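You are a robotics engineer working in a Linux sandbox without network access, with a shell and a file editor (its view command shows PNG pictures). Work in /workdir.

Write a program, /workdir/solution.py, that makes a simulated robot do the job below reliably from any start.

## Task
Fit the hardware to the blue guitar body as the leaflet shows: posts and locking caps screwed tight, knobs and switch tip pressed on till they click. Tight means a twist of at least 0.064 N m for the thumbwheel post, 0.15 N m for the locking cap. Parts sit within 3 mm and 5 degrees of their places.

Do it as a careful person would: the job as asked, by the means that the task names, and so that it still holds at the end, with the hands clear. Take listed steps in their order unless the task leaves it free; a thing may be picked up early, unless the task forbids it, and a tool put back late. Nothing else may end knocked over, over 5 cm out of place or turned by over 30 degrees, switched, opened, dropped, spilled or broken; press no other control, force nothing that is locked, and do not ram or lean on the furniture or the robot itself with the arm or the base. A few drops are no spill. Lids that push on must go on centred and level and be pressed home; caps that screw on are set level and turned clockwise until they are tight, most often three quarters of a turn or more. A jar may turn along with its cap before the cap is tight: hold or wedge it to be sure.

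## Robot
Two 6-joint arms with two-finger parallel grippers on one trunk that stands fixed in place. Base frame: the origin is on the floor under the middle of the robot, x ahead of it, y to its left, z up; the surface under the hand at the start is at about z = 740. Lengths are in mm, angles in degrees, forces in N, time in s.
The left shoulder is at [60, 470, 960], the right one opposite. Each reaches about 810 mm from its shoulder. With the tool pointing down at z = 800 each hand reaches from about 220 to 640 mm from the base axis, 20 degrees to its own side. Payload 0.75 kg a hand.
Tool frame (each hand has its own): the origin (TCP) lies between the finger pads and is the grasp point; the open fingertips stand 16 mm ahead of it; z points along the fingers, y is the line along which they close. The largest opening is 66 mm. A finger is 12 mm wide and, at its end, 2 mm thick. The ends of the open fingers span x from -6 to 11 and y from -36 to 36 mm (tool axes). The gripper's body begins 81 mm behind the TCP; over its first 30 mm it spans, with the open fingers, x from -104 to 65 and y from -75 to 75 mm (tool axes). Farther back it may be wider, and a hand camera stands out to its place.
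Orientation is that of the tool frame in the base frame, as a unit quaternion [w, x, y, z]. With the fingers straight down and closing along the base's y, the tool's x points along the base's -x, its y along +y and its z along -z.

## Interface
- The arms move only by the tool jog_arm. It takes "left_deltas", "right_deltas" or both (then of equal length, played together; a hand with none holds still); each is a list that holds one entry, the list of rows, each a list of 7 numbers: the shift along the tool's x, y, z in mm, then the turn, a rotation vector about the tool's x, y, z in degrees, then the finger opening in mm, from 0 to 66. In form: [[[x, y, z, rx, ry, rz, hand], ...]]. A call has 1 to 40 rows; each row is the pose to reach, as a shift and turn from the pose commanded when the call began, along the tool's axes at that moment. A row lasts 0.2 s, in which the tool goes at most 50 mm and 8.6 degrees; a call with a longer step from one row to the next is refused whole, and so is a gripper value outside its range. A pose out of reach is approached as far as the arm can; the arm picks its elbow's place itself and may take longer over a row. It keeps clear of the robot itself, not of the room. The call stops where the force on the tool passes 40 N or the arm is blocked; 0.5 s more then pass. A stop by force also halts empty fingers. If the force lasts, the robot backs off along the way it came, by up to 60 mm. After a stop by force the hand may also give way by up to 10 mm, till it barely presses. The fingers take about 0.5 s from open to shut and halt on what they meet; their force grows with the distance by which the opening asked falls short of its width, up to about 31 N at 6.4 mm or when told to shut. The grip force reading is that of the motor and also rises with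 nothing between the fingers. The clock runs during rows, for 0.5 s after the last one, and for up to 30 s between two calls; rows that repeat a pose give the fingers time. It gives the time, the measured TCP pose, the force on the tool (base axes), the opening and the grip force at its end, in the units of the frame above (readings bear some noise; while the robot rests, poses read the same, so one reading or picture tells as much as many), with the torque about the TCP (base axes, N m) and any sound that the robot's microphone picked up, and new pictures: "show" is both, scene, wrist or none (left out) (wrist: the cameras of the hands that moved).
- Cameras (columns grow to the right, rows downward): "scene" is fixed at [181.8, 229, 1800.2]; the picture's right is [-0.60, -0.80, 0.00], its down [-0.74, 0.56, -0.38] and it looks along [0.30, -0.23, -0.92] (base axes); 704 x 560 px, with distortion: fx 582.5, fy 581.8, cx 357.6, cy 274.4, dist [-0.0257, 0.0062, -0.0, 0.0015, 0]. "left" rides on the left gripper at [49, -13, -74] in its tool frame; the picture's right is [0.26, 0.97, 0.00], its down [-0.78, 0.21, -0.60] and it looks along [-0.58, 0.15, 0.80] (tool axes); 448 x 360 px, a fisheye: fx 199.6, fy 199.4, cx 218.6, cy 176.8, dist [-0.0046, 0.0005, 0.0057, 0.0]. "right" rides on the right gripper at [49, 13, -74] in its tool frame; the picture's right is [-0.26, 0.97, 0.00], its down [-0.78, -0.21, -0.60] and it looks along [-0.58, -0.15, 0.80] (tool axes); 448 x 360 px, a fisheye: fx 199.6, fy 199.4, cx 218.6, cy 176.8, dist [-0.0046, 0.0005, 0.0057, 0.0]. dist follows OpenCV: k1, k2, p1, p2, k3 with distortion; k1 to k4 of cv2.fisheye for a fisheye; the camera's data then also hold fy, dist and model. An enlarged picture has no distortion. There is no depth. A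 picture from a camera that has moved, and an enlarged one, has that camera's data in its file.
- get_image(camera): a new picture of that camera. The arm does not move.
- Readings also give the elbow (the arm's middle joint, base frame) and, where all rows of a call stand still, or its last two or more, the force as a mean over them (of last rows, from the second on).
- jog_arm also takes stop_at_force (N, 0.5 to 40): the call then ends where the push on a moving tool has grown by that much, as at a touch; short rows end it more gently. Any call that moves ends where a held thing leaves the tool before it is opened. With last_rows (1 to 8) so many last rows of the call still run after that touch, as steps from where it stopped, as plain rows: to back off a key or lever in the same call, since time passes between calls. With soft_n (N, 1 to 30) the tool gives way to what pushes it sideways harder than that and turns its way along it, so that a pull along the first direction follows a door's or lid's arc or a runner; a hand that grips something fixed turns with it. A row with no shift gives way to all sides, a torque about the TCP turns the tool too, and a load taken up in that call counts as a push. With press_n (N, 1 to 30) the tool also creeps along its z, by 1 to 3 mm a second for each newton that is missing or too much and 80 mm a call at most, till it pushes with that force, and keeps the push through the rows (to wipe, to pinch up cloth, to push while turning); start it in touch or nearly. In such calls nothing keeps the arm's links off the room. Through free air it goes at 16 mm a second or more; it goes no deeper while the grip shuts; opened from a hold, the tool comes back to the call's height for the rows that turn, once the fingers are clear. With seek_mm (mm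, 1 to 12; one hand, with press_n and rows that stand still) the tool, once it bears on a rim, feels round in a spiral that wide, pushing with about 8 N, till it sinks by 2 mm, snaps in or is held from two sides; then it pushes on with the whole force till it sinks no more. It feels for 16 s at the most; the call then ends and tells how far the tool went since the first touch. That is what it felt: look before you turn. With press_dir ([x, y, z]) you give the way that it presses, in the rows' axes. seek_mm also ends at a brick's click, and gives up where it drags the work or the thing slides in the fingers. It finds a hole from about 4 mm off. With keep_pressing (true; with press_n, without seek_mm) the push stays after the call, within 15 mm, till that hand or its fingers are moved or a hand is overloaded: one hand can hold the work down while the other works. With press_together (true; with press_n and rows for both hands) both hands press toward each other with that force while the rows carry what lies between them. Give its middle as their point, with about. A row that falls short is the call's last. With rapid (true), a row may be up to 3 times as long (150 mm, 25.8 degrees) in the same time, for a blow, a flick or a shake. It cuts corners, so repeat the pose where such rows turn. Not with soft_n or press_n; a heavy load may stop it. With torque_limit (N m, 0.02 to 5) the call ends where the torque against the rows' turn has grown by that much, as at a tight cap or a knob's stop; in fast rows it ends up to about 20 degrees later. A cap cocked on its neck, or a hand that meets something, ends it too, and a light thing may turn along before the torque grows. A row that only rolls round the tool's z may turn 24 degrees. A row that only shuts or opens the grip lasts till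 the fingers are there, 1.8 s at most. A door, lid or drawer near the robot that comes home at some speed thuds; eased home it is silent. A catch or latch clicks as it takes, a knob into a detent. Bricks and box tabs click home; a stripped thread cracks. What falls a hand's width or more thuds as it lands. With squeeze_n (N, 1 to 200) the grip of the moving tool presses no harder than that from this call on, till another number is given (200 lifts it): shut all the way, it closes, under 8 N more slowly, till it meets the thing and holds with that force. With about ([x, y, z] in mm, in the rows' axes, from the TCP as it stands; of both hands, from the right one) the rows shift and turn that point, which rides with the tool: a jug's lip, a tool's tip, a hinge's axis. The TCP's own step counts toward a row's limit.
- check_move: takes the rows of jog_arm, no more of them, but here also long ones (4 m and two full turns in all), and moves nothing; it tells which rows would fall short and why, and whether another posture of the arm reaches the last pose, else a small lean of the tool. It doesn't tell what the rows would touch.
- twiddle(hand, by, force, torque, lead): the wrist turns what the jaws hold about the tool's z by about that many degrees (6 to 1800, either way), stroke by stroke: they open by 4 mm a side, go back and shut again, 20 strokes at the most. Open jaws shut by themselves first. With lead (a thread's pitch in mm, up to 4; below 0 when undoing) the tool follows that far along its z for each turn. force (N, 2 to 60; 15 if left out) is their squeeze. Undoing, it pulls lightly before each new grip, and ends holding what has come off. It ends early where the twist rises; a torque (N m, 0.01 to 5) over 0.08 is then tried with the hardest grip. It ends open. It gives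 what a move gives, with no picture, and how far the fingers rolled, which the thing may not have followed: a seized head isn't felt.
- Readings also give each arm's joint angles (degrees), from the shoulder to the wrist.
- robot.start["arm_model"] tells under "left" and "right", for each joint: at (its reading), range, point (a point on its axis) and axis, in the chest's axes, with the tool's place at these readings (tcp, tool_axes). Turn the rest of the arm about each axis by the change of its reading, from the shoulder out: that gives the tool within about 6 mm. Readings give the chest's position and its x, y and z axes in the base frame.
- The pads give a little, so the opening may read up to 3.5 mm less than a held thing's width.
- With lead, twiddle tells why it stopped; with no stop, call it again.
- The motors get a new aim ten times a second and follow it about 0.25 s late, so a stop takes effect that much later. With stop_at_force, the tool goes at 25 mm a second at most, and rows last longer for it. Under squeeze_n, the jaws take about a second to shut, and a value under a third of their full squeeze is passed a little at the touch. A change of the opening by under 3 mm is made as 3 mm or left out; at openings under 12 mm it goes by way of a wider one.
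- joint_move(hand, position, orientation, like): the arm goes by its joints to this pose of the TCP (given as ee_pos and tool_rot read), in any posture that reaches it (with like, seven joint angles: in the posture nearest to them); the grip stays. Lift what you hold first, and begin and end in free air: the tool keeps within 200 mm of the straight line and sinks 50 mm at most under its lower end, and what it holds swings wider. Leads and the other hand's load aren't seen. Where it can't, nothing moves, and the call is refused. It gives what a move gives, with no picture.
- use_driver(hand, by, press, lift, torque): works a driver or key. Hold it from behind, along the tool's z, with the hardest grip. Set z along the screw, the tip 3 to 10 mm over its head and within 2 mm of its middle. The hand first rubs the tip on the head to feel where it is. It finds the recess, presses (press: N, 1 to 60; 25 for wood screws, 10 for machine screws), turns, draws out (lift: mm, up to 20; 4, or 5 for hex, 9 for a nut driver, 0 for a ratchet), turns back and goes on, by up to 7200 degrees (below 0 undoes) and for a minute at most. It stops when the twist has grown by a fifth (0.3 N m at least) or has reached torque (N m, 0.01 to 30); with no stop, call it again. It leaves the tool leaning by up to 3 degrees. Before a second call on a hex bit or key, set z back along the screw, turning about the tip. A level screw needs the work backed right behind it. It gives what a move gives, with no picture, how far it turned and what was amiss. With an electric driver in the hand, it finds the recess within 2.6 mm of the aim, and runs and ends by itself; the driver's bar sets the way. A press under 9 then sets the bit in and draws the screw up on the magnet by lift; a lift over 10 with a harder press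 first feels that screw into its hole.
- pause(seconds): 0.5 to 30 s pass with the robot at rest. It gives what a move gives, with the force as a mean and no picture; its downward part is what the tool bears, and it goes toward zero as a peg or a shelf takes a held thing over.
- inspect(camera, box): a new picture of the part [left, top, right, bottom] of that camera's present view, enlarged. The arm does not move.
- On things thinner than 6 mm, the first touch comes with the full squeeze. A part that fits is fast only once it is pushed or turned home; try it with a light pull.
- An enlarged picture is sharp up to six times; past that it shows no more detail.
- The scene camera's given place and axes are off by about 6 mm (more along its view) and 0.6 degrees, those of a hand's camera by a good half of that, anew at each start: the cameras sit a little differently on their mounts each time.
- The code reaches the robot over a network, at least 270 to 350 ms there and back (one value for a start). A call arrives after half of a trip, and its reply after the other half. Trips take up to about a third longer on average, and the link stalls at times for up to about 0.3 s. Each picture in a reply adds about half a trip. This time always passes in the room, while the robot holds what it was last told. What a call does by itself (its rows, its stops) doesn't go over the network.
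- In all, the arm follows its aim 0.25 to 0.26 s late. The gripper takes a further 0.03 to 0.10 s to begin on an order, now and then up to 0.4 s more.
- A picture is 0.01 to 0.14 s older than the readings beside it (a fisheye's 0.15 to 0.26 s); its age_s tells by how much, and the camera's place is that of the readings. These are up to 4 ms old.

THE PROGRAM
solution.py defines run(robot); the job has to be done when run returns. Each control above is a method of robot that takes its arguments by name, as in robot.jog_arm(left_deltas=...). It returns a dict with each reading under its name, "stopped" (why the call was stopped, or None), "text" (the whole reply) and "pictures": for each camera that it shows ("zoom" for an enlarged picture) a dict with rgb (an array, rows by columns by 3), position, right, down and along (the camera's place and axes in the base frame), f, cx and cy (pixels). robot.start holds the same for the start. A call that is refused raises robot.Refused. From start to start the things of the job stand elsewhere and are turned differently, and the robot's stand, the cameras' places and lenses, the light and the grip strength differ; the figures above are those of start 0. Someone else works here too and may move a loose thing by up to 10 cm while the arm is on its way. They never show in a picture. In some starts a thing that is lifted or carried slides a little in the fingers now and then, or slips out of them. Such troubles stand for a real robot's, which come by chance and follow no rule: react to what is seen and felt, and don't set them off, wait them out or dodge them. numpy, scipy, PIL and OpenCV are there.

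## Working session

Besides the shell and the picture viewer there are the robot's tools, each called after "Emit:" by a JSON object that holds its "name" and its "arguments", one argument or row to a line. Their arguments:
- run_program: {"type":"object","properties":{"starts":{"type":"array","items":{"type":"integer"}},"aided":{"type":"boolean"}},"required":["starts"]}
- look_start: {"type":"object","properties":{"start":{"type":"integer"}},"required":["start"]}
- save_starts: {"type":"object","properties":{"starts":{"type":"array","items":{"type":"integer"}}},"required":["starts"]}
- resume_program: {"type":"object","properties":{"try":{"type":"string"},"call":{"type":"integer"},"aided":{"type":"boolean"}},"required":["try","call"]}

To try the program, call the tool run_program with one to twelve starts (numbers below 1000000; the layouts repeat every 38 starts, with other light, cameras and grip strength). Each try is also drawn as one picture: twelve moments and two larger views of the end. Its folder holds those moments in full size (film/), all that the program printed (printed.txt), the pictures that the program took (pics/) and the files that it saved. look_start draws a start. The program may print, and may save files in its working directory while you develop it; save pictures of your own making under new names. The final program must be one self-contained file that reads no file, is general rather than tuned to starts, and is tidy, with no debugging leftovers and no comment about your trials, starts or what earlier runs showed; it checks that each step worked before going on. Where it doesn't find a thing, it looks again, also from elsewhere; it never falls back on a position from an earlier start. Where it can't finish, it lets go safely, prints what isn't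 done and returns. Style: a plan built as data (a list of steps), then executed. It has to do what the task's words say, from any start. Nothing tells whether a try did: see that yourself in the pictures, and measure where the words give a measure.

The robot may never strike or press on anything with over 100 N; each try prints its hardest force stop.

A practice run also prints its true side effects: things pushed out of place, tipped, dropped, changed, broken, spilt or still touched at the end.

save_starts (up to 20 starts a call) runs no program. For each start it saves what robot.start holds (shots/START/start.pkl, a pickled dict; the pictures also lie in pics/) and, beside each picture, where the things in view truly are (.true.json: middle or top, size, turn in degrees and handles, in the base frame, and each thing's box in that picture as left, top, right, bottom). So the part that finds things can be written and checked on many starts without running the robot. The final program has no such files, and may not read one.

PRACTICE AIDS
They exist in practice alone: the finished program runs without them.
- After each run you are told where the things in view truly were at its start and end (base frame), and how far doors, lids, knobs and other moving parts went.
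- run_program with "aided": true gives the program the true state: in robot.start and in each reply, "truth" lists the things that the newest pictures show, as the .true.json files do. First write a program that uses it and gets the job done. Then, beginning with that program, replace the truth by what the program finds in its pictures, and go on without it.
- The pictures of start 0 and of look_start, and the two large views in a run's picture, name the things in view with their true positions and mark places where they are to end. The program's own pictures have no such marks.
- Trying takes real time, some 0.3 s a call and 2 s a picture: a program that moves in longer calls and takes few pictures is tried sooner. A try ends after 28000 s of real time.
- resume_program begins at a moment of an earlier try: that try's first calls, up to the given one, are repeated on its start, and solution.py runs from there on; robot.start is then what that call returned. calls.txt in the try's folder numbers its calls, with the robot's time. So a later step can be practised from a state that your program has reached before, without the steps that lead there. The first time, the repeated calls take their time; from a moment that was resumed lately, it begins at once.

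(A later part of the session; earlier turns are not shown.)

```bash
cd /workdir && cat s/i_plan.py s/h_bench.py s/c_catalogue.py
```

```text
# ------------------------------------------------------------------ planning

Grasps = namedtuple('Grasps', 'tools widths costs')          # tool poses in the part's frame
Transfer = namedtuple('Transfer', 'hand grasp width opening source target final')
GAP = 3.0            # between a part and each open finger
SET_DOWN_COST = 4.0
SKEWS = list(itertools.product((0, 10, -10, 20, -20, 30, -30), (0, 8, -8, 16, -16)))


@functools.cache
def grasps_of(kind):
    """Every way to pinch a part, with a cost that grows as the pads cover less of it."""
    tools, widths, costs = [], [], []
    for axis, width, half, low, high, offset in kind.grips:
        along, middle = np.cross(axis, Z), axis * offset + Z * (low + high) / 2
        face = np.array([a * along + z * Z for a in np.arange(-half, half + 0.1) if abs(a) < 12
                         for z in np.arange(low + 0.25, high, 0.5)])
        covers = []
        for lean, side in itertools.product(np.arange(0, 360, 7.5), (1, -1)):
            ahead = turn(axis * lean) @ -Z
            rotation = np.c_[np.cross(side * axis, ahead), side * axis, ahead]
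            for depth, shift in itertools.product((-3, -1.5, 0, 1.5, 3, 5), (-2, 0, 2)):
                tips = middle + depth * ahead + shift * rotation[:, 0]
                across, behind = abs((tips - face) @ rotation[:, 0]), (tips - face) @ ahead
                cover = (ramp(behind, 0.3, 2.5) * ramp(behind, 14, 6) * ramp(across, 6.5, 3)).sum()
                tools.append(pose(tips - rotation @ PINCH, rotation))
                covers.append(cover * (1 - 0.03 * abs(shift)))
        widths += [width] * len(covers)
        costs += [2 * (1 - cover / max(covers)) + (offset != 0) if cover > 0.3 * max(covers) else np.inf for cover in covers]
    good = np.isfinite(costs)
    return Grasps(np.array(tools)[good], np.array(widths)[good], np.array(costs)[good])


def alike(kind, place):
    """The poses in which a part lies just as it does in this one."""
    if kind.round and abs(place[2, 2]) > np.cos(np.radians(35)):
        return [place @ pose(rotation=turn(Z * angle)) for angle in range(0, 360, 15)]
    if kind.round:
        side = unit(np.cross(Z, place[:3, 2]))
        place = pose(place[:3, 3], np.c_[np.cross(side, place[:3, 2]), side, place[:3, 2]])
    return [place, place @ pose(rotation=turn(Z * 180))]


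def nearest_alike(kind, place, other):
    """Of the poses in which a part looks the same, the one nearest to another."""
    relative = place[:3, :3].T @ other[:3, :3]
    angle = np.degrees(np.arctan2(relative[1, 0] - relative[0, 1], relative[0, 0] + relative[1, 1]))
    return place @ pose(rotation=turn(Z * (angle if kind.round else 180 * round(angle / 180))))


class Station:
    """A place where a part lies or could be put, and what each hand's grasps cost there.

    skews: turns by which the fingers may meet the part askew; it gives way as they shut.
    watched: whether the hand's camera needs a good view of it.
    slack: how much farther than usual the tool may lean.
    """

    def __init__(self, kind, place, hands, grasps, toll=0.0, skews=((0, 0),), watched=False, slack=0):
        middle = apply(place, kind.middle)
        self.places = np.array([pose(middle, turn(Z * yaw) @ turn(other[:3, 0] * roll)) @ pose(-middle) @ other
                                for other in alike(kind, place) for yaw, roll in skews])
        self.grasps, self.checked, self.gap = grasps, False, GAP + 6 * (len(skews) > 1)
        tools = self.places[:, None] @ grasps.tools
        lean = np.degrees(np.arccos(np.clip(-tools[..., 2, 2], -1, 1)))
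        self.usable = (lean < 60 + slack) & (abs(tools[..., 2, 1]) < 0.5 + slack / 100)
        self.tools = tools[self.usable]
        self.costs = np.full((len(hands), *lean.shape), np.inf)
        for costs, hand in zip(self.costs, hands):
            joints, strain = hand.model.strain(self.tools)
            twist = np.nan_to_num(abs(joints[:, [3, 5]])).sum(axis=1)
            slant = np.degrees(np.arccos(unit((self.tools @ hand.model.mount)[:, :3, 3] - place[:3, 3])[:, 2]))
            costs[self.usable] = (toll + strain + (lean[self.usable] / 60) ** 2 + twist / 600
                                  + 0.3 * ramp(slant, 45, 80) + 1.4 * watched * ramp(slant, 25, 80))
        self.costs += np.resize(np.abs(skews) @ [1 / 15, 1 / 6], len(self.places))[:, None]

    def check(self, obstacles):
        """Add what the surroundings cost. This is slow, so it is done only for promising stations."""
        widths = np.broadcast_to(self.grasps.widths, self.usable.shape)[self.usable]
        reached, added = np.isfinite(self.costs[:, self.usable]).any(axis=0), np.zeros(len(widths))
        for width in set(widths):
            chosen = np.flatnonzero(reached & (widths == width))
            for batch in np.array_split(chosen, len(chosen) // 1000 + 1):
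                added[batch] = obstacles.tightness(self.tools[batch], min(width + 2 * self.gap, 66))
        self.costs[:, self.usable] += added
        self.checked = True
        return self

    def best_place(self, hand_number=0, grasp_number=0):
        return self.places[self.costs[hand_number, :, grasp_number].argmin()]


def resting_stations(kind, obstacles, hands, grasps):
    """Roomy places to set a part down, on the mat or the body: handy ones for each hand, and some for all."""
    grid = np.mgrid[-170:170:8, -430:430:8].reshape(2, -1).T
    stations = []
    for level, toll in ((MAT, 0), (0, 1.5)):
        room = Relief(cv2.distanceTransform((abs(obstacles.relief.heights - level) < 0.01).astype(np.uint8), cv2.DIST_L2, 3))
        points = grid[room.at(grid) > 10]
        ranges = np.array([norm(points - hand.model.shoulder[:2, 3], axis=1) for hand in hands])
        for rest in kind.steady_rests:
            for heading in kind.headings(rest, 30):
                outline = apply(kind.resting(rest, heading, np.zeros(2), 0), kind.shape.points[::7])[:, :2]
                spare = room.at(points[:, None] + outline).min(axis=1)
                for reach in [*abs(ranges - 420)] * (level == MAT) + [ranges.max(axis=0)] * 2:
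                    costs = np.where(spare > 5, reach / 50 + 4 * ramp(spare, 45, 5), np.inf)
                    if np.isfinite(costs).any():
                        best = costs.argmin()
                        stations.append(Station(kind, kind.resting(rest, heading, points[best], level), hands, grasps,
                                                toll / 2 + ramp(spare[best], 30, 5)))
                        spare[norm(points - points[best], axis=1) < 50] = 0
    return stations


def cheapest_route(stations):
    """The stations on the cheapest way from the first to the second, and the first leg's hand and grasp."""
    costs = np.array([(station.costs.min(axis=1) + station.grasps.costs / 2).ravel() for station in stations])
    remaining, following = np.full(len(stations), np.inf), np.ones(len(stations), int)
    remaining[1] = 0
    for _ in range(5):
        onward = costs + remaining[:, None]
        onward[0] = np.inf
        totals = costs + onward.min(axis=0)
        choices = totals.argmin(axis=1)
        remaining, following = totals.min(axis=1) + SET_DOWN_COST, onward.argmin(axis=0)[choices]
        remaining[1] = 0
    if not np.isfinite(remaining[0]):
        return [], None
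    route = [following[0]]
    while route[-1] != 1 and len(route) < 6:
        route.append(following[route[-1]])
    return [stations[index] for index in route], divmod(choices[0], len(stations[0].grasps.costs))


def plan(part, goal, hands, obstacles):
    """The first of the cheapest run of transfers that takes a part to its goal, by way of set-downs if need be."""
    kind, grasps = part.kind, grasps_of(part.kind)
    source = Station(kind, part.pose, hands, grasps).check(obstacles)
    if np.isinf(source.costs.min()):
        source = Station(kind, part.pose, hands, grasps, skews=SKEWS).check(obstacles)
    target = Station(kind, goal, hands, grasps, watched=True).check(obstacles)
    stations = [source, target]
    direct = source.costs.min(axis=1) + target.costs.min(axis=1) + grasps.costs
    if direct.min() > source.costs.min() + target.costs.min() + SET_DOWN_COST:
        stations += resting_stations(kind, obstacles, hands, grasps)
    route, leg = cheapest_route(stations)
    while unchecked := [station for station in route if not station.checked]:
        for station in unchecked:
            station.check(obstacles)
        route, leg = cheapest_route(stations)
    if not route:
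        raise Trouble(f'no grasp takes the {kind.name} to its place')
    width = grasps.widths[leg[1]]
    return Transfer(hands[leg[0]], grasps.tools[leg[1]], width, min(width + 2 * source.gap, 66),
                    source.best_place(*leg), route[0].best_place(*leg), route[0] is target)


def best_stroke(kind, place, hands, obstacles):
    """A hand, and the tool poses along which it turns a round part clockwise about its axis the farthest."""
    _, width, _, low, high, _ = kind.grips[0]
    leans = np.arange(-45, 46, 5)
    grasps = np.array([pose((4 * sine, 0, low + (high - low) / 4 + 5 * abs(sine)), pointing(0, lean)) @ pose(-PINCH)
                       for lean, sine in zip(leans, np.sin(np.radians(leans)))])
    tools = place @ np.array([pose(rotation=turn(-Z * angle)) for angle in range(0, 360, 5)]) @ grasps[:, None]
    roomy, choices = obstacles.tightness(tools, width + 2 * GAP) < 6, []
    for hand in hands:
        joints, strain = hand.model.strain(tools)
        onward = roomy & np.isfinite(strain) & (abs(np.roll(joints, -1, axis=1) - joints) < 20).all(axis=2)
        lengths = np.zeros(onward.shape, int)
        for _ in range(37):
            lengths = onward * (1 + np.roll(lengths, -1, axis=1))
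        scores = np.log(lengths + 0.1) - (leans[:, None] / 55) ** 2
        grasp, first = np.unravel_index(scores.argmax(), scores.shape)
        choices.append((scores.max(), hand, np.roll(tools[grasp], -first, axis=0)[:lengths[grasp, first]]))
    _, hand, stroke = max(choices, key=lambda choice: choice[0])
    if len(stroke) < 5:
        raise Trouble('no hand can turn it')
    return hand, stroke


def best_press(point, hands, obstacles, idle):
    """A hand, and the most upright tool pose at which its shut fingertips rest on a point."""
    tools, choices = np.tile(np.eye(4), (len(STANCES), 1, 1)), []
    edges = PINCH - X * 20 * STANCES[:, 2, :1].clip(-0.2, 0.2)
    tools[:, :3, :3], tools[:, :3, 3] = STANCES, point - np.einsum('nij,nj->ni', STANCES, edges)
    costs = obstacles.tightness(tools, 0) + 30 * (1 + STANCES[:, 2, 2])
    for hand in hands:
        joints, strain = hand.model.strain(tools)
        totals = costs + strain + (hand in idle) + np.nan_to_num(abs(joints - hand.joints)).max(axis=1) / 120
        choices.append((totals.min(), len(choices), hand, tools[totals.argmin()]))
    cost, _, hand, tool = min(choices)
    if np.isinf(cost):
        raise Trouble('no hand can press on it')
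    return hand, tool


class Bench:
    """What is known of the things on the bench."""

    def __init__(self):
        self.loose, self.fitted = [], []
        self.leaflet, self.leaflet_width = pose((190, 0, 0)), 1.8
        self.platform = -240

    def screens(self, without=None):
        """What may hide the body's landmarks from a camera."""
        return [(part.kind.screen, part.pose, 1) for part in self.fitted if part.kind.shape is not without]

    def note(self, parts):
        """Add loose parts, in place of those that were thought to lie there."""
        for part in parts:
            self.loose = [other for other in self.loose if not 0.5 < other.kind.radius / part.kind.radius < 2
                          or norm(middle_of(other) - middle_of(part)) > 7] + [part]

    def of_kind(self, kind):
        return [part for part in self.loose if part.kind is kind]

    def forget(self, part):
        self.loose = [other for other in self.loose if other is not part]

    def solids(self, without=None):
        return FITTINGS + [apply(part.pose, piece) for part in self.loose + self.fitted if part is not without
                           for piece in part.kind.pieces]

    def obstacles(self, without=None):
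        relief = Relief(GROUND.heights)
        for solid in self.solids(without):
            relief.add(solid)
        for back in range(-4, 145, 4):
            half = 212 * self.leaflet_width + 6
            relief.add(apply(self.leaflet, oblong(90, half, TABLE + 1.8 * (back + 8), (back + 90, 0))))
        relief.add(oblong(200, 700, 45, (self.platform - 200, 0)))
        return Obstacles(relief)


class Obstacles:
    """Tells how much room a gripper has."""

    def __init__(self, relief):
        self.relief, self.near, self.wary, self.wide = relief, *(relief.widened(margin) for margin in (1, 3, 9))

    def clearance(self, relief, tools, points):
        points = np.swapaxes(tools[..., :3, :3].astype(np.float32) @ points.T.astype(np.float32)
                             + tools[..., :3, 3:].astype(np.float32), -1, -2)
        return (points[..., 2] - relief.at(points)).min(axis=-1)

    def tightness(self, tools, opening):
        """How tight it is around the gripper at each pose; infinite if it touches something."""
        fingers = finger_points(opening)
        least = np.minimum(self.clearance(self.near, tools, fingers), self.clearance(self.wide, tools, HOUSING) - 3)
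        costs = 0.6 * ramp(least, 2, 0.4) + (self.clearance(self.wary, tools, fingers) < 0) + (least < 0.4) * (6 - 2 * least)
        return np.where(least > -1.5, costs, np.inf)

    def headroom(self, tools, opening, load=np.zeros((0, 3))):
        """How high the gripper and its load are over everything near them."""
        return self.clearance(self.wide, tools, np.vstack([finger_points(opening)[::2], HOUSING, load]))

    def in_sight(self, eyes, point):
        """Whether nothing rises into the lines from a point to the eyes."""
        lines = point + unit(eyes - point)[..., None, :] * np.geomspace(22, 250, 24)[:, None]
        return (lines[..., 2] > self.wary.at(lines)).all(axis=-1)


# ----------------------------------------------------------------- catalogue

OUTLINE = np.array([
    (98.7, 177.8), (89.1, 183.2), (74.9, 189.2), (63.2, 192.7), (50.5, 195.3), (39.2, 196.8), (22.7, 197.6),
    (6.3, 197.1), (-4.2, 196.2), (-26.3, 192.0), (-66.3, 180.8), (-97.8, 173.1), (-105.5, 170.5), (-113.7, 166.3),
    (-121.0, 160.9), (-127.0, 154.7), (-133.2, 145.9), (-138.6, 133.8), (-142.1, 121.3), (-144.7, 109.4),
    (-146.6, 90.9), (-146.0, 73.8), (-144.9, 65.8), (-142.0, 51.5), (-136.0, 33.6), (-126.9, 16.0), (-112.5, -3.2),
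    (-105.5, -14.8), (-99.8, -27.6), (-96.3, -40.2), (-95.3, -47.5), (-94.9, -56.9), (-96.1, -69.3), (-99.5, -81.8),
    (-108.5, -105.4), (-110.2, -113.8), (-111.6, -124.9), (-111.4, -137.4), (-109.4, -148.8), (-105.6, -157.3),
    (-100.6, -161.8), (-96.7, -163.1), (-91.1, -163.2), (-86.4, -162.0), (-81.3, -159.7), (-76.7, -156.2),
    (-72.5, -152.2), (-63.5, -138.5), (-59.0, -133.2), (-53.9, -130.4), (-48.6, -130.8), (-45.7, -132.5),
    (-41.6, -136.2), (-39.2, -139.7), (-36.8, -144.4), (-34.2, -155.7), (-33.8, -170.5), (-33.1, -177.7),
    (-31.1, -183.6), (-27.8, -189.7), (-26.7, -183.3), (-27.1, -129.0), (-26.2, -125.4), (-24.2, -124.4),
    (-21.5, -124.2), (24.0, -124.2), (26.5, -125.5), (27.6, -128.0), (27.5, -180.8), (27.2, -185.8), (30.4, -186.8),
    (32.0, -184.6), (34.4, -179.9), (36.5, -164.8), (37.6, -161.1), (40.5, -158.4), (43.9, -158.1), (47.1, -159.3),
    (50.4, -160.9), (55.5, -166.9), (57.4, -170.8), (59.9, -177.1), (64.2, -195.8), (67.6, -201.7), (72.0, -206.2),
    (75.6, -207.9), (79.2, -208.9), (84.0, -209.0), (89.4, -208.0), (93.8, -206.0), (96.9, -203.8), (99.9, -200.7),
    (103.4, -196.5), (108.3, -184.2), (111.7, -169.1), (113.5, -151.7), (113.6, -133.3), (112.2, -116.4),
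    (109.1, -98.9), (105.7, -86.9), (99.5, -69.7), (97.0, -60.1), (95.6, -48.7), (95.9, -37.9), (99.3, -24.5),
    (104.4, -12.7), (113.5, 2.2), (127.2, 20.8), (133.2, 32.2), (136.9, 41.0), (141.0, 53.4), (143.8, 65.3),
    (145.5, 77.7), (146.0, 92.3), (144.6, 106.5), (142.1, 118.7), (138.4, 130.7), (133.4, 142.4), (127.1, 152.7),
    (117.8, 163.4), (107.6, 172.0),])
MAT, TABLE = -44.0, -53.0
CAVITIES = [(0, 0), (0, -88)]
BUSHINGS = [(43, 44), (-43, 44)]
STUDS = [(43, 92), (-43, 92)]
POTS = [(-92, 18), (-108, 72), (-92, 128)]
SWITCH = (78, -144)
POCKETS = (np.arange(6) - 2.5) * 10.5

BODY = Shape([], [np.c_[OUTLINE, np.zeros(len(OUTLINE))]] + [oblong(35.5, 19.5, 0, at) for at in CAVITIES], 4)
BODY_BLOCK = Shape([block(150, 200, MAT, -0.5)], spacing=100)
NECK_POCKET = block(28, 33, MAT, -16, (0, -157))
MAT_BOARD = block(169, 429, TABLE, MAT, (0, -4))
RACKS = [block(9, 84, MAT, -39.6, (-125, 321)), block(6, 40, MAT, -30, (-14.8, -283.6)),
         lathe((1.5, MAT), (1.5, -35.5), at=(-134.5, -257), sides=8)]
BUSHING = Shape([], [circle(6.5, 0.15), circle(2.7, 0.15)], 0.7)
STUD = Shape([lathe((7, 0), (7, 2)), lathe((2.8, 2), (2.8, 21.8), (2.2, 22.6))])
POT = Shape([lathe((2.9, 2.8), (2.9, 14.6), (2.2, 15.4))], spacing=0.7)
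LEVER = Shape([lathe((16, 0), (16, 0.8)), lathe((6.9, 0.8), (6.9, 4.3)), lathe((1.7, 4.3), (1.7, 15))])
CAVITY = Shape([], [oblong(35.5, 19.5, 0)], 2)
LANDMARKS = joined((BODY, 0, [(0, 0)]), (BUSHING, 0, BUSHINGS), (STUD, 0, STUDS), (POT, 0, POTS), (LEVER, 0, [SWITCH]),
                   spacing=3)


GOLD, LIGHT, DARK, CHROME, PART = range(5)      # colour classes; PART is any of them


class Kind:
    """A sort of part. Its origin is the middle of its underside, and x runs along it.

    paint: its colour, or pairs of a colour and a coarse convex piece.
    rests: the turns from upright in which it may be set down; odd_rests: others in which it may be found.
    grips: for each way to pinch it, the closing axis, the width, the faces' half length and heights,
        and how far off its middle they lie.
    """

    def __init__(self, name, solids, paint, rests, grips, outlines=(), odd_rests=()):
        self.name, self.grips = name, grips
        self.colours, self.pieces = zip(*paint) if isinstance(paint, list) else ((paint,) * len(solids), solids)
        self.corners = np.vstack(self.pieces)
        self.middle = Z * self.corners[:, 2].max() / 2
        self.radius = norm(self.corners - self.middle, axis=1).max()
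        self.round = grips[0][2] == 0
        self.shape = Shape(solids, outlines, max(self.radius / 20, 0.5))
        self.screen = Shape(self.pieces, spacing=100)
        self.steady_rests = [turn(rest) for rest in rests]
        self.rests = self.steady_rests + [turn(rest) for rest in odd_rests]

    def resting(self, rest, heading, at, level):
        """Its pose when it lies on a level with its middle over a point."""
        rotation = turn(Z * heading) @ rest
        return pose(np.r_[at[:2] - (rotation @ self.middle)[:2], level - (self.corners @ rotation[2]).min()], rotation)

    def headings(self, rest, step):
        """The headings, a step apart, at which it looks different."""
        standing = abs(rest[2, 2]) > 0.99
        return [0] if standing and self.round else np.arange(0, 180 if standing else 360, step)


def pickup(name, colour):
    bobbins = [block(35, 9.45, 23.3, 26.1, (0, y), 9.44) for y in (9.45, -9.45)]
    poles = [circle(2.35, 26.9, ((k - 2.5) * 10.1, y), 12) for k in range(6) for y in (9.45, -9.45)]
    body = block(34.2, 18.9, 0.9, 23.3, radius=7)
    return Kind(name, [block(35, 19, 0, 0.9), body, *bobbins],
                [(DARK, block(34.2, 18.9, 0, 23.3, radius=7)), (colour, block(35, 18.9, 23.3, 26.1, radius=9.4))],
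                [0 * Y], [(Y, 38, 25, 14, 26, 0)], poles)


RING_BARS = [block(4.7, 23.5, 0, 7, (x, 0)) for x in (40.3, -40.3)] + [block(45, 2, 0, 7, (0, y)) for y in (21.5, -21.5)]
WHEEL = lathe((10.25, 9.8), (10.9, 10.8), (10.9, 14.9), (10.25, 15.9))
STEMS = [lathe((1.73, 0), (2.37, 0.8), (2.37, 9.8), sides=20), lathe((2, 15.9), (2, 25.9), (1.13, 27.05), sides=20)]

BLACK_PICKUP, CREAM_PICKUP = pickup('black pickup', DARK), pickup('cream pickup', LIGHT)
RING = Kind('pickup ring', [block(45, 23.5, 0, 7, radius=3)], [(LIGHT, bar) for bar in RING_BARS],
            [0 * Y], [(Y, 47, 40, 0, 7, 0), (X, 9.4, 15, 0, 7, 40.3)], [oblong(35.6, 19.55, 7)])
POST = Kind('thumbwheel post', [WHEEL] + STEMS * 3,         # the stems count threefold: they tell its ends apart
            [(CHROME, lathe((radius, low), (radius, high), sides=sides))
             for radius, low, high, sides in ((2.3, 0, 9.8, 8), (11, 10.1, 15.6, 20), (2, 15.9, 27, 8))],
            [90 * Y, 47 * Y], [(Y, 22, 0, 10, 15.6, 0)], odd_rests=[131 * Y])
BRIDGE = Kind('bridge', [block(51, 7.9, 0, 5.7, radius=6.9), block(34.5, 8, 5.7, 11.8, radius=1)], CHROME,
              [0 * Y], [(Y, 16, 33, 0, 12, 0)],
              [oblong(4.25, 3.4, 11.8, (x, 0)) for x in POCKETS] + [circle(2.5, 5.7, (x, 0), 16) for x in (43, -43)])
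SADDLE = Kind('saddle', [np.vstack([block(3.95, 3.2, 0, 11.3), oblong(3.85, 0.65, 13.9)])], GOLD,
              [0 * Y, 90 * X, 90 * Y], [(Y, 6.4, 4, 3, 11.3, 0), (X, 8, 3, 3, 12, 0)])
TAILPIECE = Kind('tailpiece', [block(53, 8.8, 0, 12.8, radius=7.9)], CHROME,
                 [0 * Y], [(Y, 17.6, 42, 0, 12, 0)], [circle(3.9, 12.8, (x, 0), 16) for x in (43, -43)])
CAP = Kind('locking cap', [lathe((10.1, 0), (10.1, 10.6), (9, 11.9))], [(GOLD, lathe((10.1, 0), (10.1, 11.9), sides=20))],
           [0 * Y, 90 * Y], [(Y, 20, 0, 0, 10.5, 0)], [circle(3.3, 0, sides=16)[::-1]], odd_rests=[180 * Y])
KNOB = Kind('knob', [lathe((12.4, 0), (11.9, 15.5), (10.5, 17))],
            [(DARK, lathe((12.4, 0), (11.7, 16.8), sides=20)), (CHROME, lathe((8.1, 16.8), (8.1, 17), sides=12))],
            [0 * Y, 88 * Y], [(Y, 24.4, 0, 0, 15, 0)], [circle(8.1, 17.05), circle(4.2, 0, sides=16)[::-1]],
            odd_rests=[180 * Y])
TIP = Kind('switch tip', [lathe((4.1, 0), (5.05, 13.3), (4.1, 17.9))],
           [(GOLD, lathe((4.1, 0), (5.05, 13.3), (4.1, 17.9), sides=12))],
           [86 * Y, 0 * Y], [(Y, 10, 0, 5, 15, 0)], [circle(2.75, 0, sides=16)[::-1]], odd_rests=[180 * Y])
KINDS = [BLACK_PICKUP, CREAM_PICKUP, RING, POST, BRIDGE, SADDLE, TAILPIECE, CAP, KNOB, TIP]
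```

```bash
cd /workdir && cat s/e_bench.py s/e_find.py
```

```text
# --------------------------------------------------------------------- bench

class Relief:
    """Heights over the bench, on a grid of millimetres."""

    CORNER, SIZE = np.array([-380, -620]), (860, 1240)

    def __init__(self, heights):
        self.heights = np.array(np.broadcast_to(heights, self.SIZE), np.float32)

    def add(self, points, top=None, convex=True):
        """Raise the cells under a solid to its top."""
        cells = np.round(points[:, 1::-1] - self.CORNER[::-1]).astype(np.int32)
        low, high = np.maximum(cells.min(axis=0), 0), np.maximum(cells.max(axis=0) + 1, 0)
        patch = self.heights[low[1]:high[1], low[0]:high[0]]
        if patch.size:
            mask = np.zeros(patch.shape, np.uint8)
            cv2.fillPoly(mask, [(cv2.convexHull(cells) if convex else cells) - low], 1)
            np.maximum(patch, points[:, 2].max() if top is None else top, out=patch, where=mask > 0)

    def at(self, points):
        cells = (np.asarray(points)[..., :2] - self.CORNER + 0.5).astype(np.intp)
        return self.heights[cells[..., 0].clip(0, self.SIZE[0] - 1), cells[..., 1].clip(0, self.SIZE[1] - 1)]

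    def widened(self, margin):
        return Relief(cv2.dilate(self.heights, cv2.getStructuringElement(cv2.MORPH_ELLIPSE, (2 * margin + 1,) * 2)))


GROUND = Relief(TABLE)
for solid in [MAT_BOARD, NECK_POCKET] + RACKS:
    GROUND.add(solid)
GROUND.add(OUTLINE, 0, convex=False)
BODY_AREA = Relief(np.where(GROUND.heights > -20, 0, TABLE)).widened(3)
BODY_FACE = Relief(np.where(GROUND.heights == 0, 0, 1))
for at in CAVITIES:
    BODY_FACE.add(oblong(35.5, 19.5, 1, at))
BODY_FACE = BODY_FACE.widened(3)
SCATTER = 1.5 * np.array([X, -X, Y, -Y])
TABLE_TOP = oblong(275, 560, TABLE, (55, -10))
LEAFLET = np.array([(x, y, TABLE + z) for x, z in ((0, 0), (145, 260), (170, 0)) for y in (-212, 212)])
LEAFLET_SHAPE = Shape([LEAFLET], spacing=100)
FITTINGS = ([lathe((7, 0), (7, 2), at=at, sides=12) for at in BUSHINGS + STUDS + POTS]
            + [lathe((3, 0), (3, 22.6), at=at, sides=8) for at in STUDS]
            + [lathe((3, 0), (3, 15.4), at=at, sides=8) for at in POTS]
            + [lathe((16, 0), (16, 1), at=SWITCH), lathe((7, 0), (7, 4), at=SWITCH), lathe((2, 0), (2, 15), at=SWITCH)])


def colour_classes(rgb, tint):
    """How far each pixel belongs to each colour class. The mat and the table share one tint."""
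    red, green, blue = cv2.split(cv2.GaussianBlur(rgb.astype(np.float32), (0, 0), 0.8) + 10)
    cool = np.log(blue / red) - tint - 0.1 * ramp(red, 160, 265)
    grey = ramp(cool, 0.08, 0.24) * ramp(np.log(blue / red), 0.45, 0.25)
    yellow = ramp(cool, -0.05, -0.2) * ramp(np.log(blue / green), -0.35, -0.6) * ramp(red, 55, 80)
    pale = ramp(np.log(green * green / red / blue), 0.25, 0.33) * ramp(green, 120, 150)
    glare = 0.7 * ramp(green, 225, 245) * ramp(blue, 185, 205)
    gold = np.maximum.reduce([ramp(cool, -0.25, -0.45) * ramp(red, 55, 80), yellow, pale, glare])
    dark = np.maximum(grey * ramp(green, 160, 125), ramp(np.maximum(red, blue), 60, 45))
    classes = [gold, grey * ramp(green, 115, 150), dark, grey * ramp(green, 35, 80), np.maximum(gold, grey)]
    return np.dstack(classes).astype(np.float32)


def tint_of(views):
    """The ratio of blue to red in which a camera shows the mat."""
    points = np.mgrid[-160:160:8, -420:420:8, MAT:MAT + 1].reshape(3, -1).T
    points = points[GROUND.widened(30).at(points) == MAT]
    colours = np.vstack([view.sample(view.rgb, points[view.shows(points)]) for view in views]) + 10.0
    return np.median(np.log(colours[:, 2] / colours[:, 0]))


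def best_match(scores, spots, weights, headings):
    """The pose at which a pattern of weighted spots collects most from scores(points) on the table."""
    step, half = 3, 250
    cells = np.mgrid[-half:half, -half:half].transpose(1, 2, 0) * step
    image = scores(cells).astype(np.float32)
    reach = int(norm(spots, axis=1).max() / step) + 1
    results = []
    for heading in headings:
        pattern = np.zeros((2 * reach + 1,) * 2, np.float32)
        np.add.at(pattern, tuple((np.round(spots @ turn(Z * heading)[:2, :2].T / step).astype(int) + reach).T), weights)
        _, score, _, (column, row) = cv2.minMaxLoc(cv2.filter2D(image, -1, pattern, borderType=cv2.BORDER_CONSTANT))
        results.append((score / abs(weights).sum(), heading, *cells[row, column]))
    score, heading, x, y = max(results)
    return pose((x, y, 0), turn(Z * heading)), score


def find_body(view):
    """The rough pose of the blue body in a picture, and how well it matches."""
    def scores(cells):
        points = np.c_[cells.reshape(-1, 2), np.zeros(cells.size // 2)]
        colours = view.sample(view.rgb, points)
        return ((2 * blueness(colours) - 1) * (colours.max(axis=1) > 70) * view.shows(points)).reshape(cells.shape[:2])
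    spots = np.mgrid[-150:150:3, -210:210:3].reshape(2, -1).T
    spots = spots[GROUND.at(spots) == 0]
    return best_match(scores, spots, np.ones(len(spots)), range(-12, 13, 4))


def blueness(rgb):
    rgb = rgb.astype(np.float32)
    return np.clip((rgb[..., 2] - rgb[..., 0] - 8) / (rgb[..., 2] + 20) * 5, 0, 1)


def find_leaflet(views):
    """The leaflet's pose: where the bare table ends behind the mat."""
    def scores(cells):
        points = np.c_[cells.reshape(-1, 2), np.full(cells.size // 2, TABLE)]
        behind = np.flatnonzero((points[:, 0] > 172) & (points[:, 0] < 420) & (abs(points[:, 1]) < 420))
        bare, paper = np.zeros((2, len(points)))
        for view in views:
            shown = behind[view.shows(points[behind]) & (GROUND.at(view.on_level(view.project(points[behind]), 0)) < 0)]
            red, green, blue = view.sample(view.rgb, points[shown]).T + 10.0
            cool = np.log(blue / red) - view.tint
            bare[shown] += (abs(cool - 0.05) < 0.15) & (green > 100)
            paper[shown] += (cool > 0.25) & (green > 100)
        return np.where(bare > 0.3 * paper, -1, np.sign(paper)).reshape(cells.shape[:2])
    spots = np.mgrid[-18:60:3, -234:235:3].reshape(2, -1).T
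    inside = (spots[:, 0] >= 0) & (abs(spots[:, 1]) <= 210)
    rim = (spots[:, 0] < 18) | (abs(spots[:, 1]) > 186)
    return best_match(scores, spots[rim], np.where(inside, 1.0, -1.0)[rim], np.arange(-21, 22, 1.5))


# ------------------------------------------------------------- finding parts

Found = namedtuple('Found', 'kind pose score level')      # level: whether it lies squarely on level ground
UNSEEN = 0.35       # what a hidden pixel counts for as any colour


def middle_of(part):
    return apply(part.pose, part.kind.middle)


def outline_in(view, points):
    """The outline of a convex solid in a picture, cut off behind the camera."""
    points = points[(points - view.eye) @ view.camera[:3, 2] > 5]
    return cv2.convexHull(np.clip(view.project(points), -1e4, 1e4).astype(np.int32)) if len(points) else None


def classify(view, known=()):
    """Give a view its colour classes, and mark the pixels where a loose part could show."""
    view.classes = colour_classes(view.rgb, view.tint)
    pixels = np.mgrid[:view.size[1]:4, :view.size[0]:4][::-1].reshape(2, -1).T + 1.5
    points = view.on_level(pixels, TABLE)
    free = (abs(points[:, :2] - TABLE_TOP[:, :2].mean(axis=0)) < np.ptp(TABLE_TOP[:, :2], axis=0) / 2).all(axis=1)
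    free[free] = view.shows(points[free], -5)
    on_body = np.array([BODY_AREA.at(view.on_level(pixels, z)) == 0 for z in np.linspace(MAT, 0, 6)])
    top = view.on_level(pixels, 0)
    free &= ~on_body.any(axis=0)
    free[on_body[-1]] = view.shows(top[on_body[-1]], -5) & (BODY_FACE.at(top[on_body[-1]]) == 0)
    view.free = cv2.resize(free.reshape(view.size[::-1] // 4).astype(np.uint8), tuple(view.size), interpolation=0)
    hide(view, known)


def hide(view, solids, margin=2):
    """Mark the pixels that known solids explain."""
    for points in solids:
        outline = outline_in(view, points)
        if outline is not None:
            cv2.fillConvexPoly(view.free, outline, 0)
            cv2.polylines(view.free, [outline], True, 0, int(2 * margin * scale_at(view, points.mean(axis=0))) + 1)


def scale_at(view, point):
    """Pixels to the millimetre."""
    sight = point - view.eye
    return view.focal[0] / (norm(sight) if view.fisheye else max(sight @ view.camera[:3, 2], norm(sight) / 3))


class Window:
    """A square of a view's colour classes around a point, as seen face on."""

    def __init__(self, view, centre, half, cell):
        self.eye, self.centre, self.cell, self.half = view.eye, centre, cell, int(half / cell) + 1
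        self.ahead = unit(centre - view.eye)
        right = unit(np.cross(self.ahead, view.camera[:3, 1]))
        self.axes = np.array([right, np.cross(self.ahead, right)])
        where = view.project(self.points(self.half)).astype(np.float32)
        blur = max(cell * scale_at(view, centre) / 2, 0.3)
        free = cv2.remap(view.free.astype(np.float32), where, None, cv2.INTER_LINEAR)
        self.classes = [cv2.remap(cv2.GaussianBlur(layer, (0, 0), blur), where, None, cv2.INTER_LINEAR) * free
                        + UNSEEN * (1 - free) for layer in cv2.split(view.classes)]

    def points(self, half):
        return self.centre + np.mgrid[-half:half + 1, -half:half + 1][::-1].transpose(1, 2, 0) * self.cell @ self.axes

    def scores(self, kind, place, half):
        """For each shift of a part, how well its colours show on it and no part shows around it.

        Where chrome mirrors the bench it looks like the bench, so it does not count there.
        """
        rays = unit(self.points(half) - self.eye).reshape(-1, 3)
        pieces, normals = kind.screen.cast(apply(inverse(place), self.eye), rays @ place[:3, :3])
        normals = normals @ place[:3, :3].T
        mirrored = rays[:, 2] - 2 * (rays * normals).sum(axis=1) * normals[:, 2] < 0.1
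        paint = np.take([*kind.colours, -1], pieces)
        paint = np.where(mirrored & (paint == CHROME), -2, paint).reshape(2 * half + 1, -1)
        paint[(paint == -1) & (cv2.dilate((paint != -1).astype(np.uint8), np.ones((5, 5))) > 0)] = PART
        areas = {colour: (paint == colour).sum() + 1 for colour in (*kind.colours, PART)}
        total = sum(np.sqrt(areas[colour]) for colour in set(kind.colours))
        return sum(cv2.matchTemplate(self.classes[colour], (paint == colour).astype(np.float32), cv2.TM_CCORR)
                   / (-area if colour == PART else np.sqrt(area) * total) for colour, area in areas.items())

    def best(self, kind, place, half):
        """The best score of a part, and its pose for that, shifted on the level."""
        _, score, _, cells = cv2.minMaxLoc(self.scores(kind, place, half))
        shift = (np.array(cells) + half - self.half) * self.cell @ self.axes
        return score, pose(shift - self.ahead * shift[2] / self.ahead[2]) @ place


def colour_score(kind, place, view):
    """How well a view's colours bear out a part at this pose, from 0 to 1."""
    window = Window(view, apply(place, kind.middle), 1.2 * kind.radius, kind.radius / 24)
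    return window.scores(kind, place, window.half)[0, 0]


def levels_under(kind, place):
    """The lowest and highest ground near a part, and the ground under its middle."""
    heights = GROUND.at(apply(place, kind.shape.points * [1.05, 1.05, 1]) + SCATTER[:, None])
    return heights.min(), heights.max(), GROUND.at(apply(place, kind.middle))


def guesses(kind, view, pixel, reach, rests, count):
    """The resting poses near a line of sight whose silhouettes match the colours best."""
    level = next((z for z in (0, MAT) if GROUND.at(view.on_level(pixel, z + kind.middle[2])) >= z), TABLE)
    centre = view.on_level(pixel, level + kind.middle[2])
    cell = kind.radius / (24 if kind.radius > 30 else 14)
    half = int(kind.radius / cell) + 4
    window = Window(view, centre, (half + 1) * cell + reach, cell)
    results = []
    for rest in rests:
        best = [window.best(kind, kind.resting(rest, heading, centre, level), half)
                for heading in kind.headings(rest, 6 if kind.radius > 30 else 15)]
        results += [this for last, this, following in zip(best[-1:] + best, best, best[1:] + best[:1])
                    if this[0] >= max(last[0], following[0])]
    results.sort(key=lambda result: -result[0])
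    return [place for score, place in results[:count] if score > max(0.2, results[0][0] - 0.25)]


def slid(place, view, rise):
    """A pose moved along the line of sight until it is higher by the rise."""
    sight = place[:3, 3] - view.eye
    return pose(sight * rise / sight[2]) @ place


def rise_to_rest(kind, place):
    """How far a part has to rise so that it just touches the ground."""
    points = apply(place, kind.shape.points)
    return (GROUND.at(points) - points[:, 2]).max()


def tipped(kind, place):
    """The poses in which a part may lie that has tipped over a step near it."""
    middle, ring = apply(place, kind.middle), circle(kind.radius, 0)
    downhill = -unit(GROUND.at(middle + ring) @ ring)
    angles = [min(range(0, 50, 3), key=lambda angle: rise_to_rest(kind, moved_about(place, middle, np.r_[
        downhill * shift, np.cross(Z, downhill) * angle]))) for shift in (0, 4)]
    angles = {angles[0], angles[1] if abs(angles[1] - angles[0]) > 9 else angles[0]} - {0}
    return [moved_about(place, middle, np.r_[0, 0, 0, np.cross(Z, downhill) * angle]) for angle in angles]


def refine(kind, guess, views):
    """The part as it lies near a guessed resting pose: squarely on one level, or tipped at a step."""
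    def result(found, level):
        colours = np.mean([colour_score(kind, found.pose, view) for view in views])
        return Found(kind, found.pose, (found.score + colours) / 2 - 0.02 * (not level), level)

    reach = np.clip(0.15 * kind.radius * scale_at(views[0], guess[:3, 3]), 3, 12)
    low, high, under = levels_under(kind, guess)
    results = []
    for level in {low, high, under}:
        start = slid(guess, views[0], level - apply(guess, kind.corners)[:, 2].min())
        if level in levels_under(kind, start):
            found = fit(views, kind.shape, start, [4, 4, 0.3, 0.3, 0.3, 10], reach)
            results.append(result(found, len(set(levels_under(kind, found.pose))) == 1 or lies_flat(kind, found.pose)))
    for start in tipped(kind, guess) if high > low else []:
        for spread in ([4, 4, 2, 8, 8, 10], [2, 2, 1, 4, 4, 5]):
            rise = np.clip(rise_to_rest(kind, start), *np.array([low, high]) - apply(start, kind.corners)[:, 2].min())
            start = (found := fit(views, kind.shape, slid(start, views[0], rise), spread, reach)).pose
        results.append(result(found, False))
    return max(results, key=lambda found: found.score, default=Found(kind, guess, 0, False))


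def lies_flat(kind, place):
    """Whether a part that overhangs a step is borne by the level under its middle."""
    level = apply(place, kind.corners)[:, 2].min()
    return (abs(GROUND.at(apply(place, kind.middle) + 2 * SCATTER) - level) < 1).all() and \
        levels_under(kind, place)[1] < level + 1


def search(kind, views, pixel, reach, rests=None):
    """The best match for a kind of part around a pixel of the first view."""
    results = []
    for guess in guesses(kind, views[0], pixel, reach, rests or kind.rests, 4):
        corners = apply(guess, kind.corners[::4])
        others = [view for view in views[1:] if view.shows(corners).mean() > 0.8]
        others.sort(key=lambda view: -scale_at(view, guess[:3, 3]))
        results.append(refine(kind, guess, views[:1] + others[:2]))
    return max(results, key=lambda found: found.score, default=Found(kind, np.eye(4), 0, False))


def patches(view):
    """The unexplained coloured patches of a view: their middle pixels, sizes, main colours and wholeness."""
    strong = ((view.classes[..., PART] > 0.55) & (view.free > 0)).astype(np.uint8)
    count, labels, boxes, _ = cv2.connectedComponentsWithStats(cv2.morphologyEx(strong, cv2.MORPH_CLOSE, np.ones((5, 5))))
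    cut = set(labels[cv2.erode(view.free, np.ones((5, 5)), borderValue=0) == 0])
    for label in range(1, count):
        left, top, width, height, area = boxes[label]
        pixel = np.array([left + width / 2, top + height / 2])
        scale = scale_at(view, view.on_level(pixel, MAT))
        if area > max(14 * scale ** 2, 10):
            yield pixel, max(width, height) / scale, view.classes[labels == label].mean(axis=0), label not in cut


def find_parts(views, large):
    """The large or the small parts that explain the first view's patches. They are then marked as explained."""
    view, parts = views[0], []
    for pixel, size, colours, whole in sorted(patches(view), key=lambda patch: -patch[1]):
        for _ in range(3):
            kinds = [kind for kind in KINDS if (kind.radius > 30) == large and size > 0.7 * kind.radius
                     and colours[list(kind.colours)].max() > 0.4 * colours[PART]]
            matches = [search(kind, views, pixel, max(size - kind.radius, kind.radius) / 2) for kind in kinds]
            best = max(matches, key=lambda found: found.score, default=None)
            if best is None or best.score < 0.45:
                break
            points = apply(best.pose, best.kind.shape.points)
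            if view.shows(points).mean() < (0.6 if large and best.score > 0.6 else 0.85) or \
                    view.sample(view.free, points).mean() < 0.5:
                break
            parts.append(best)
            for other in views:
                hide(other, [apply(best.pose, piece) for piece in best.kind.pieces])
            if size < 2.6 * best.kind.radius:
                break
    return parts
```

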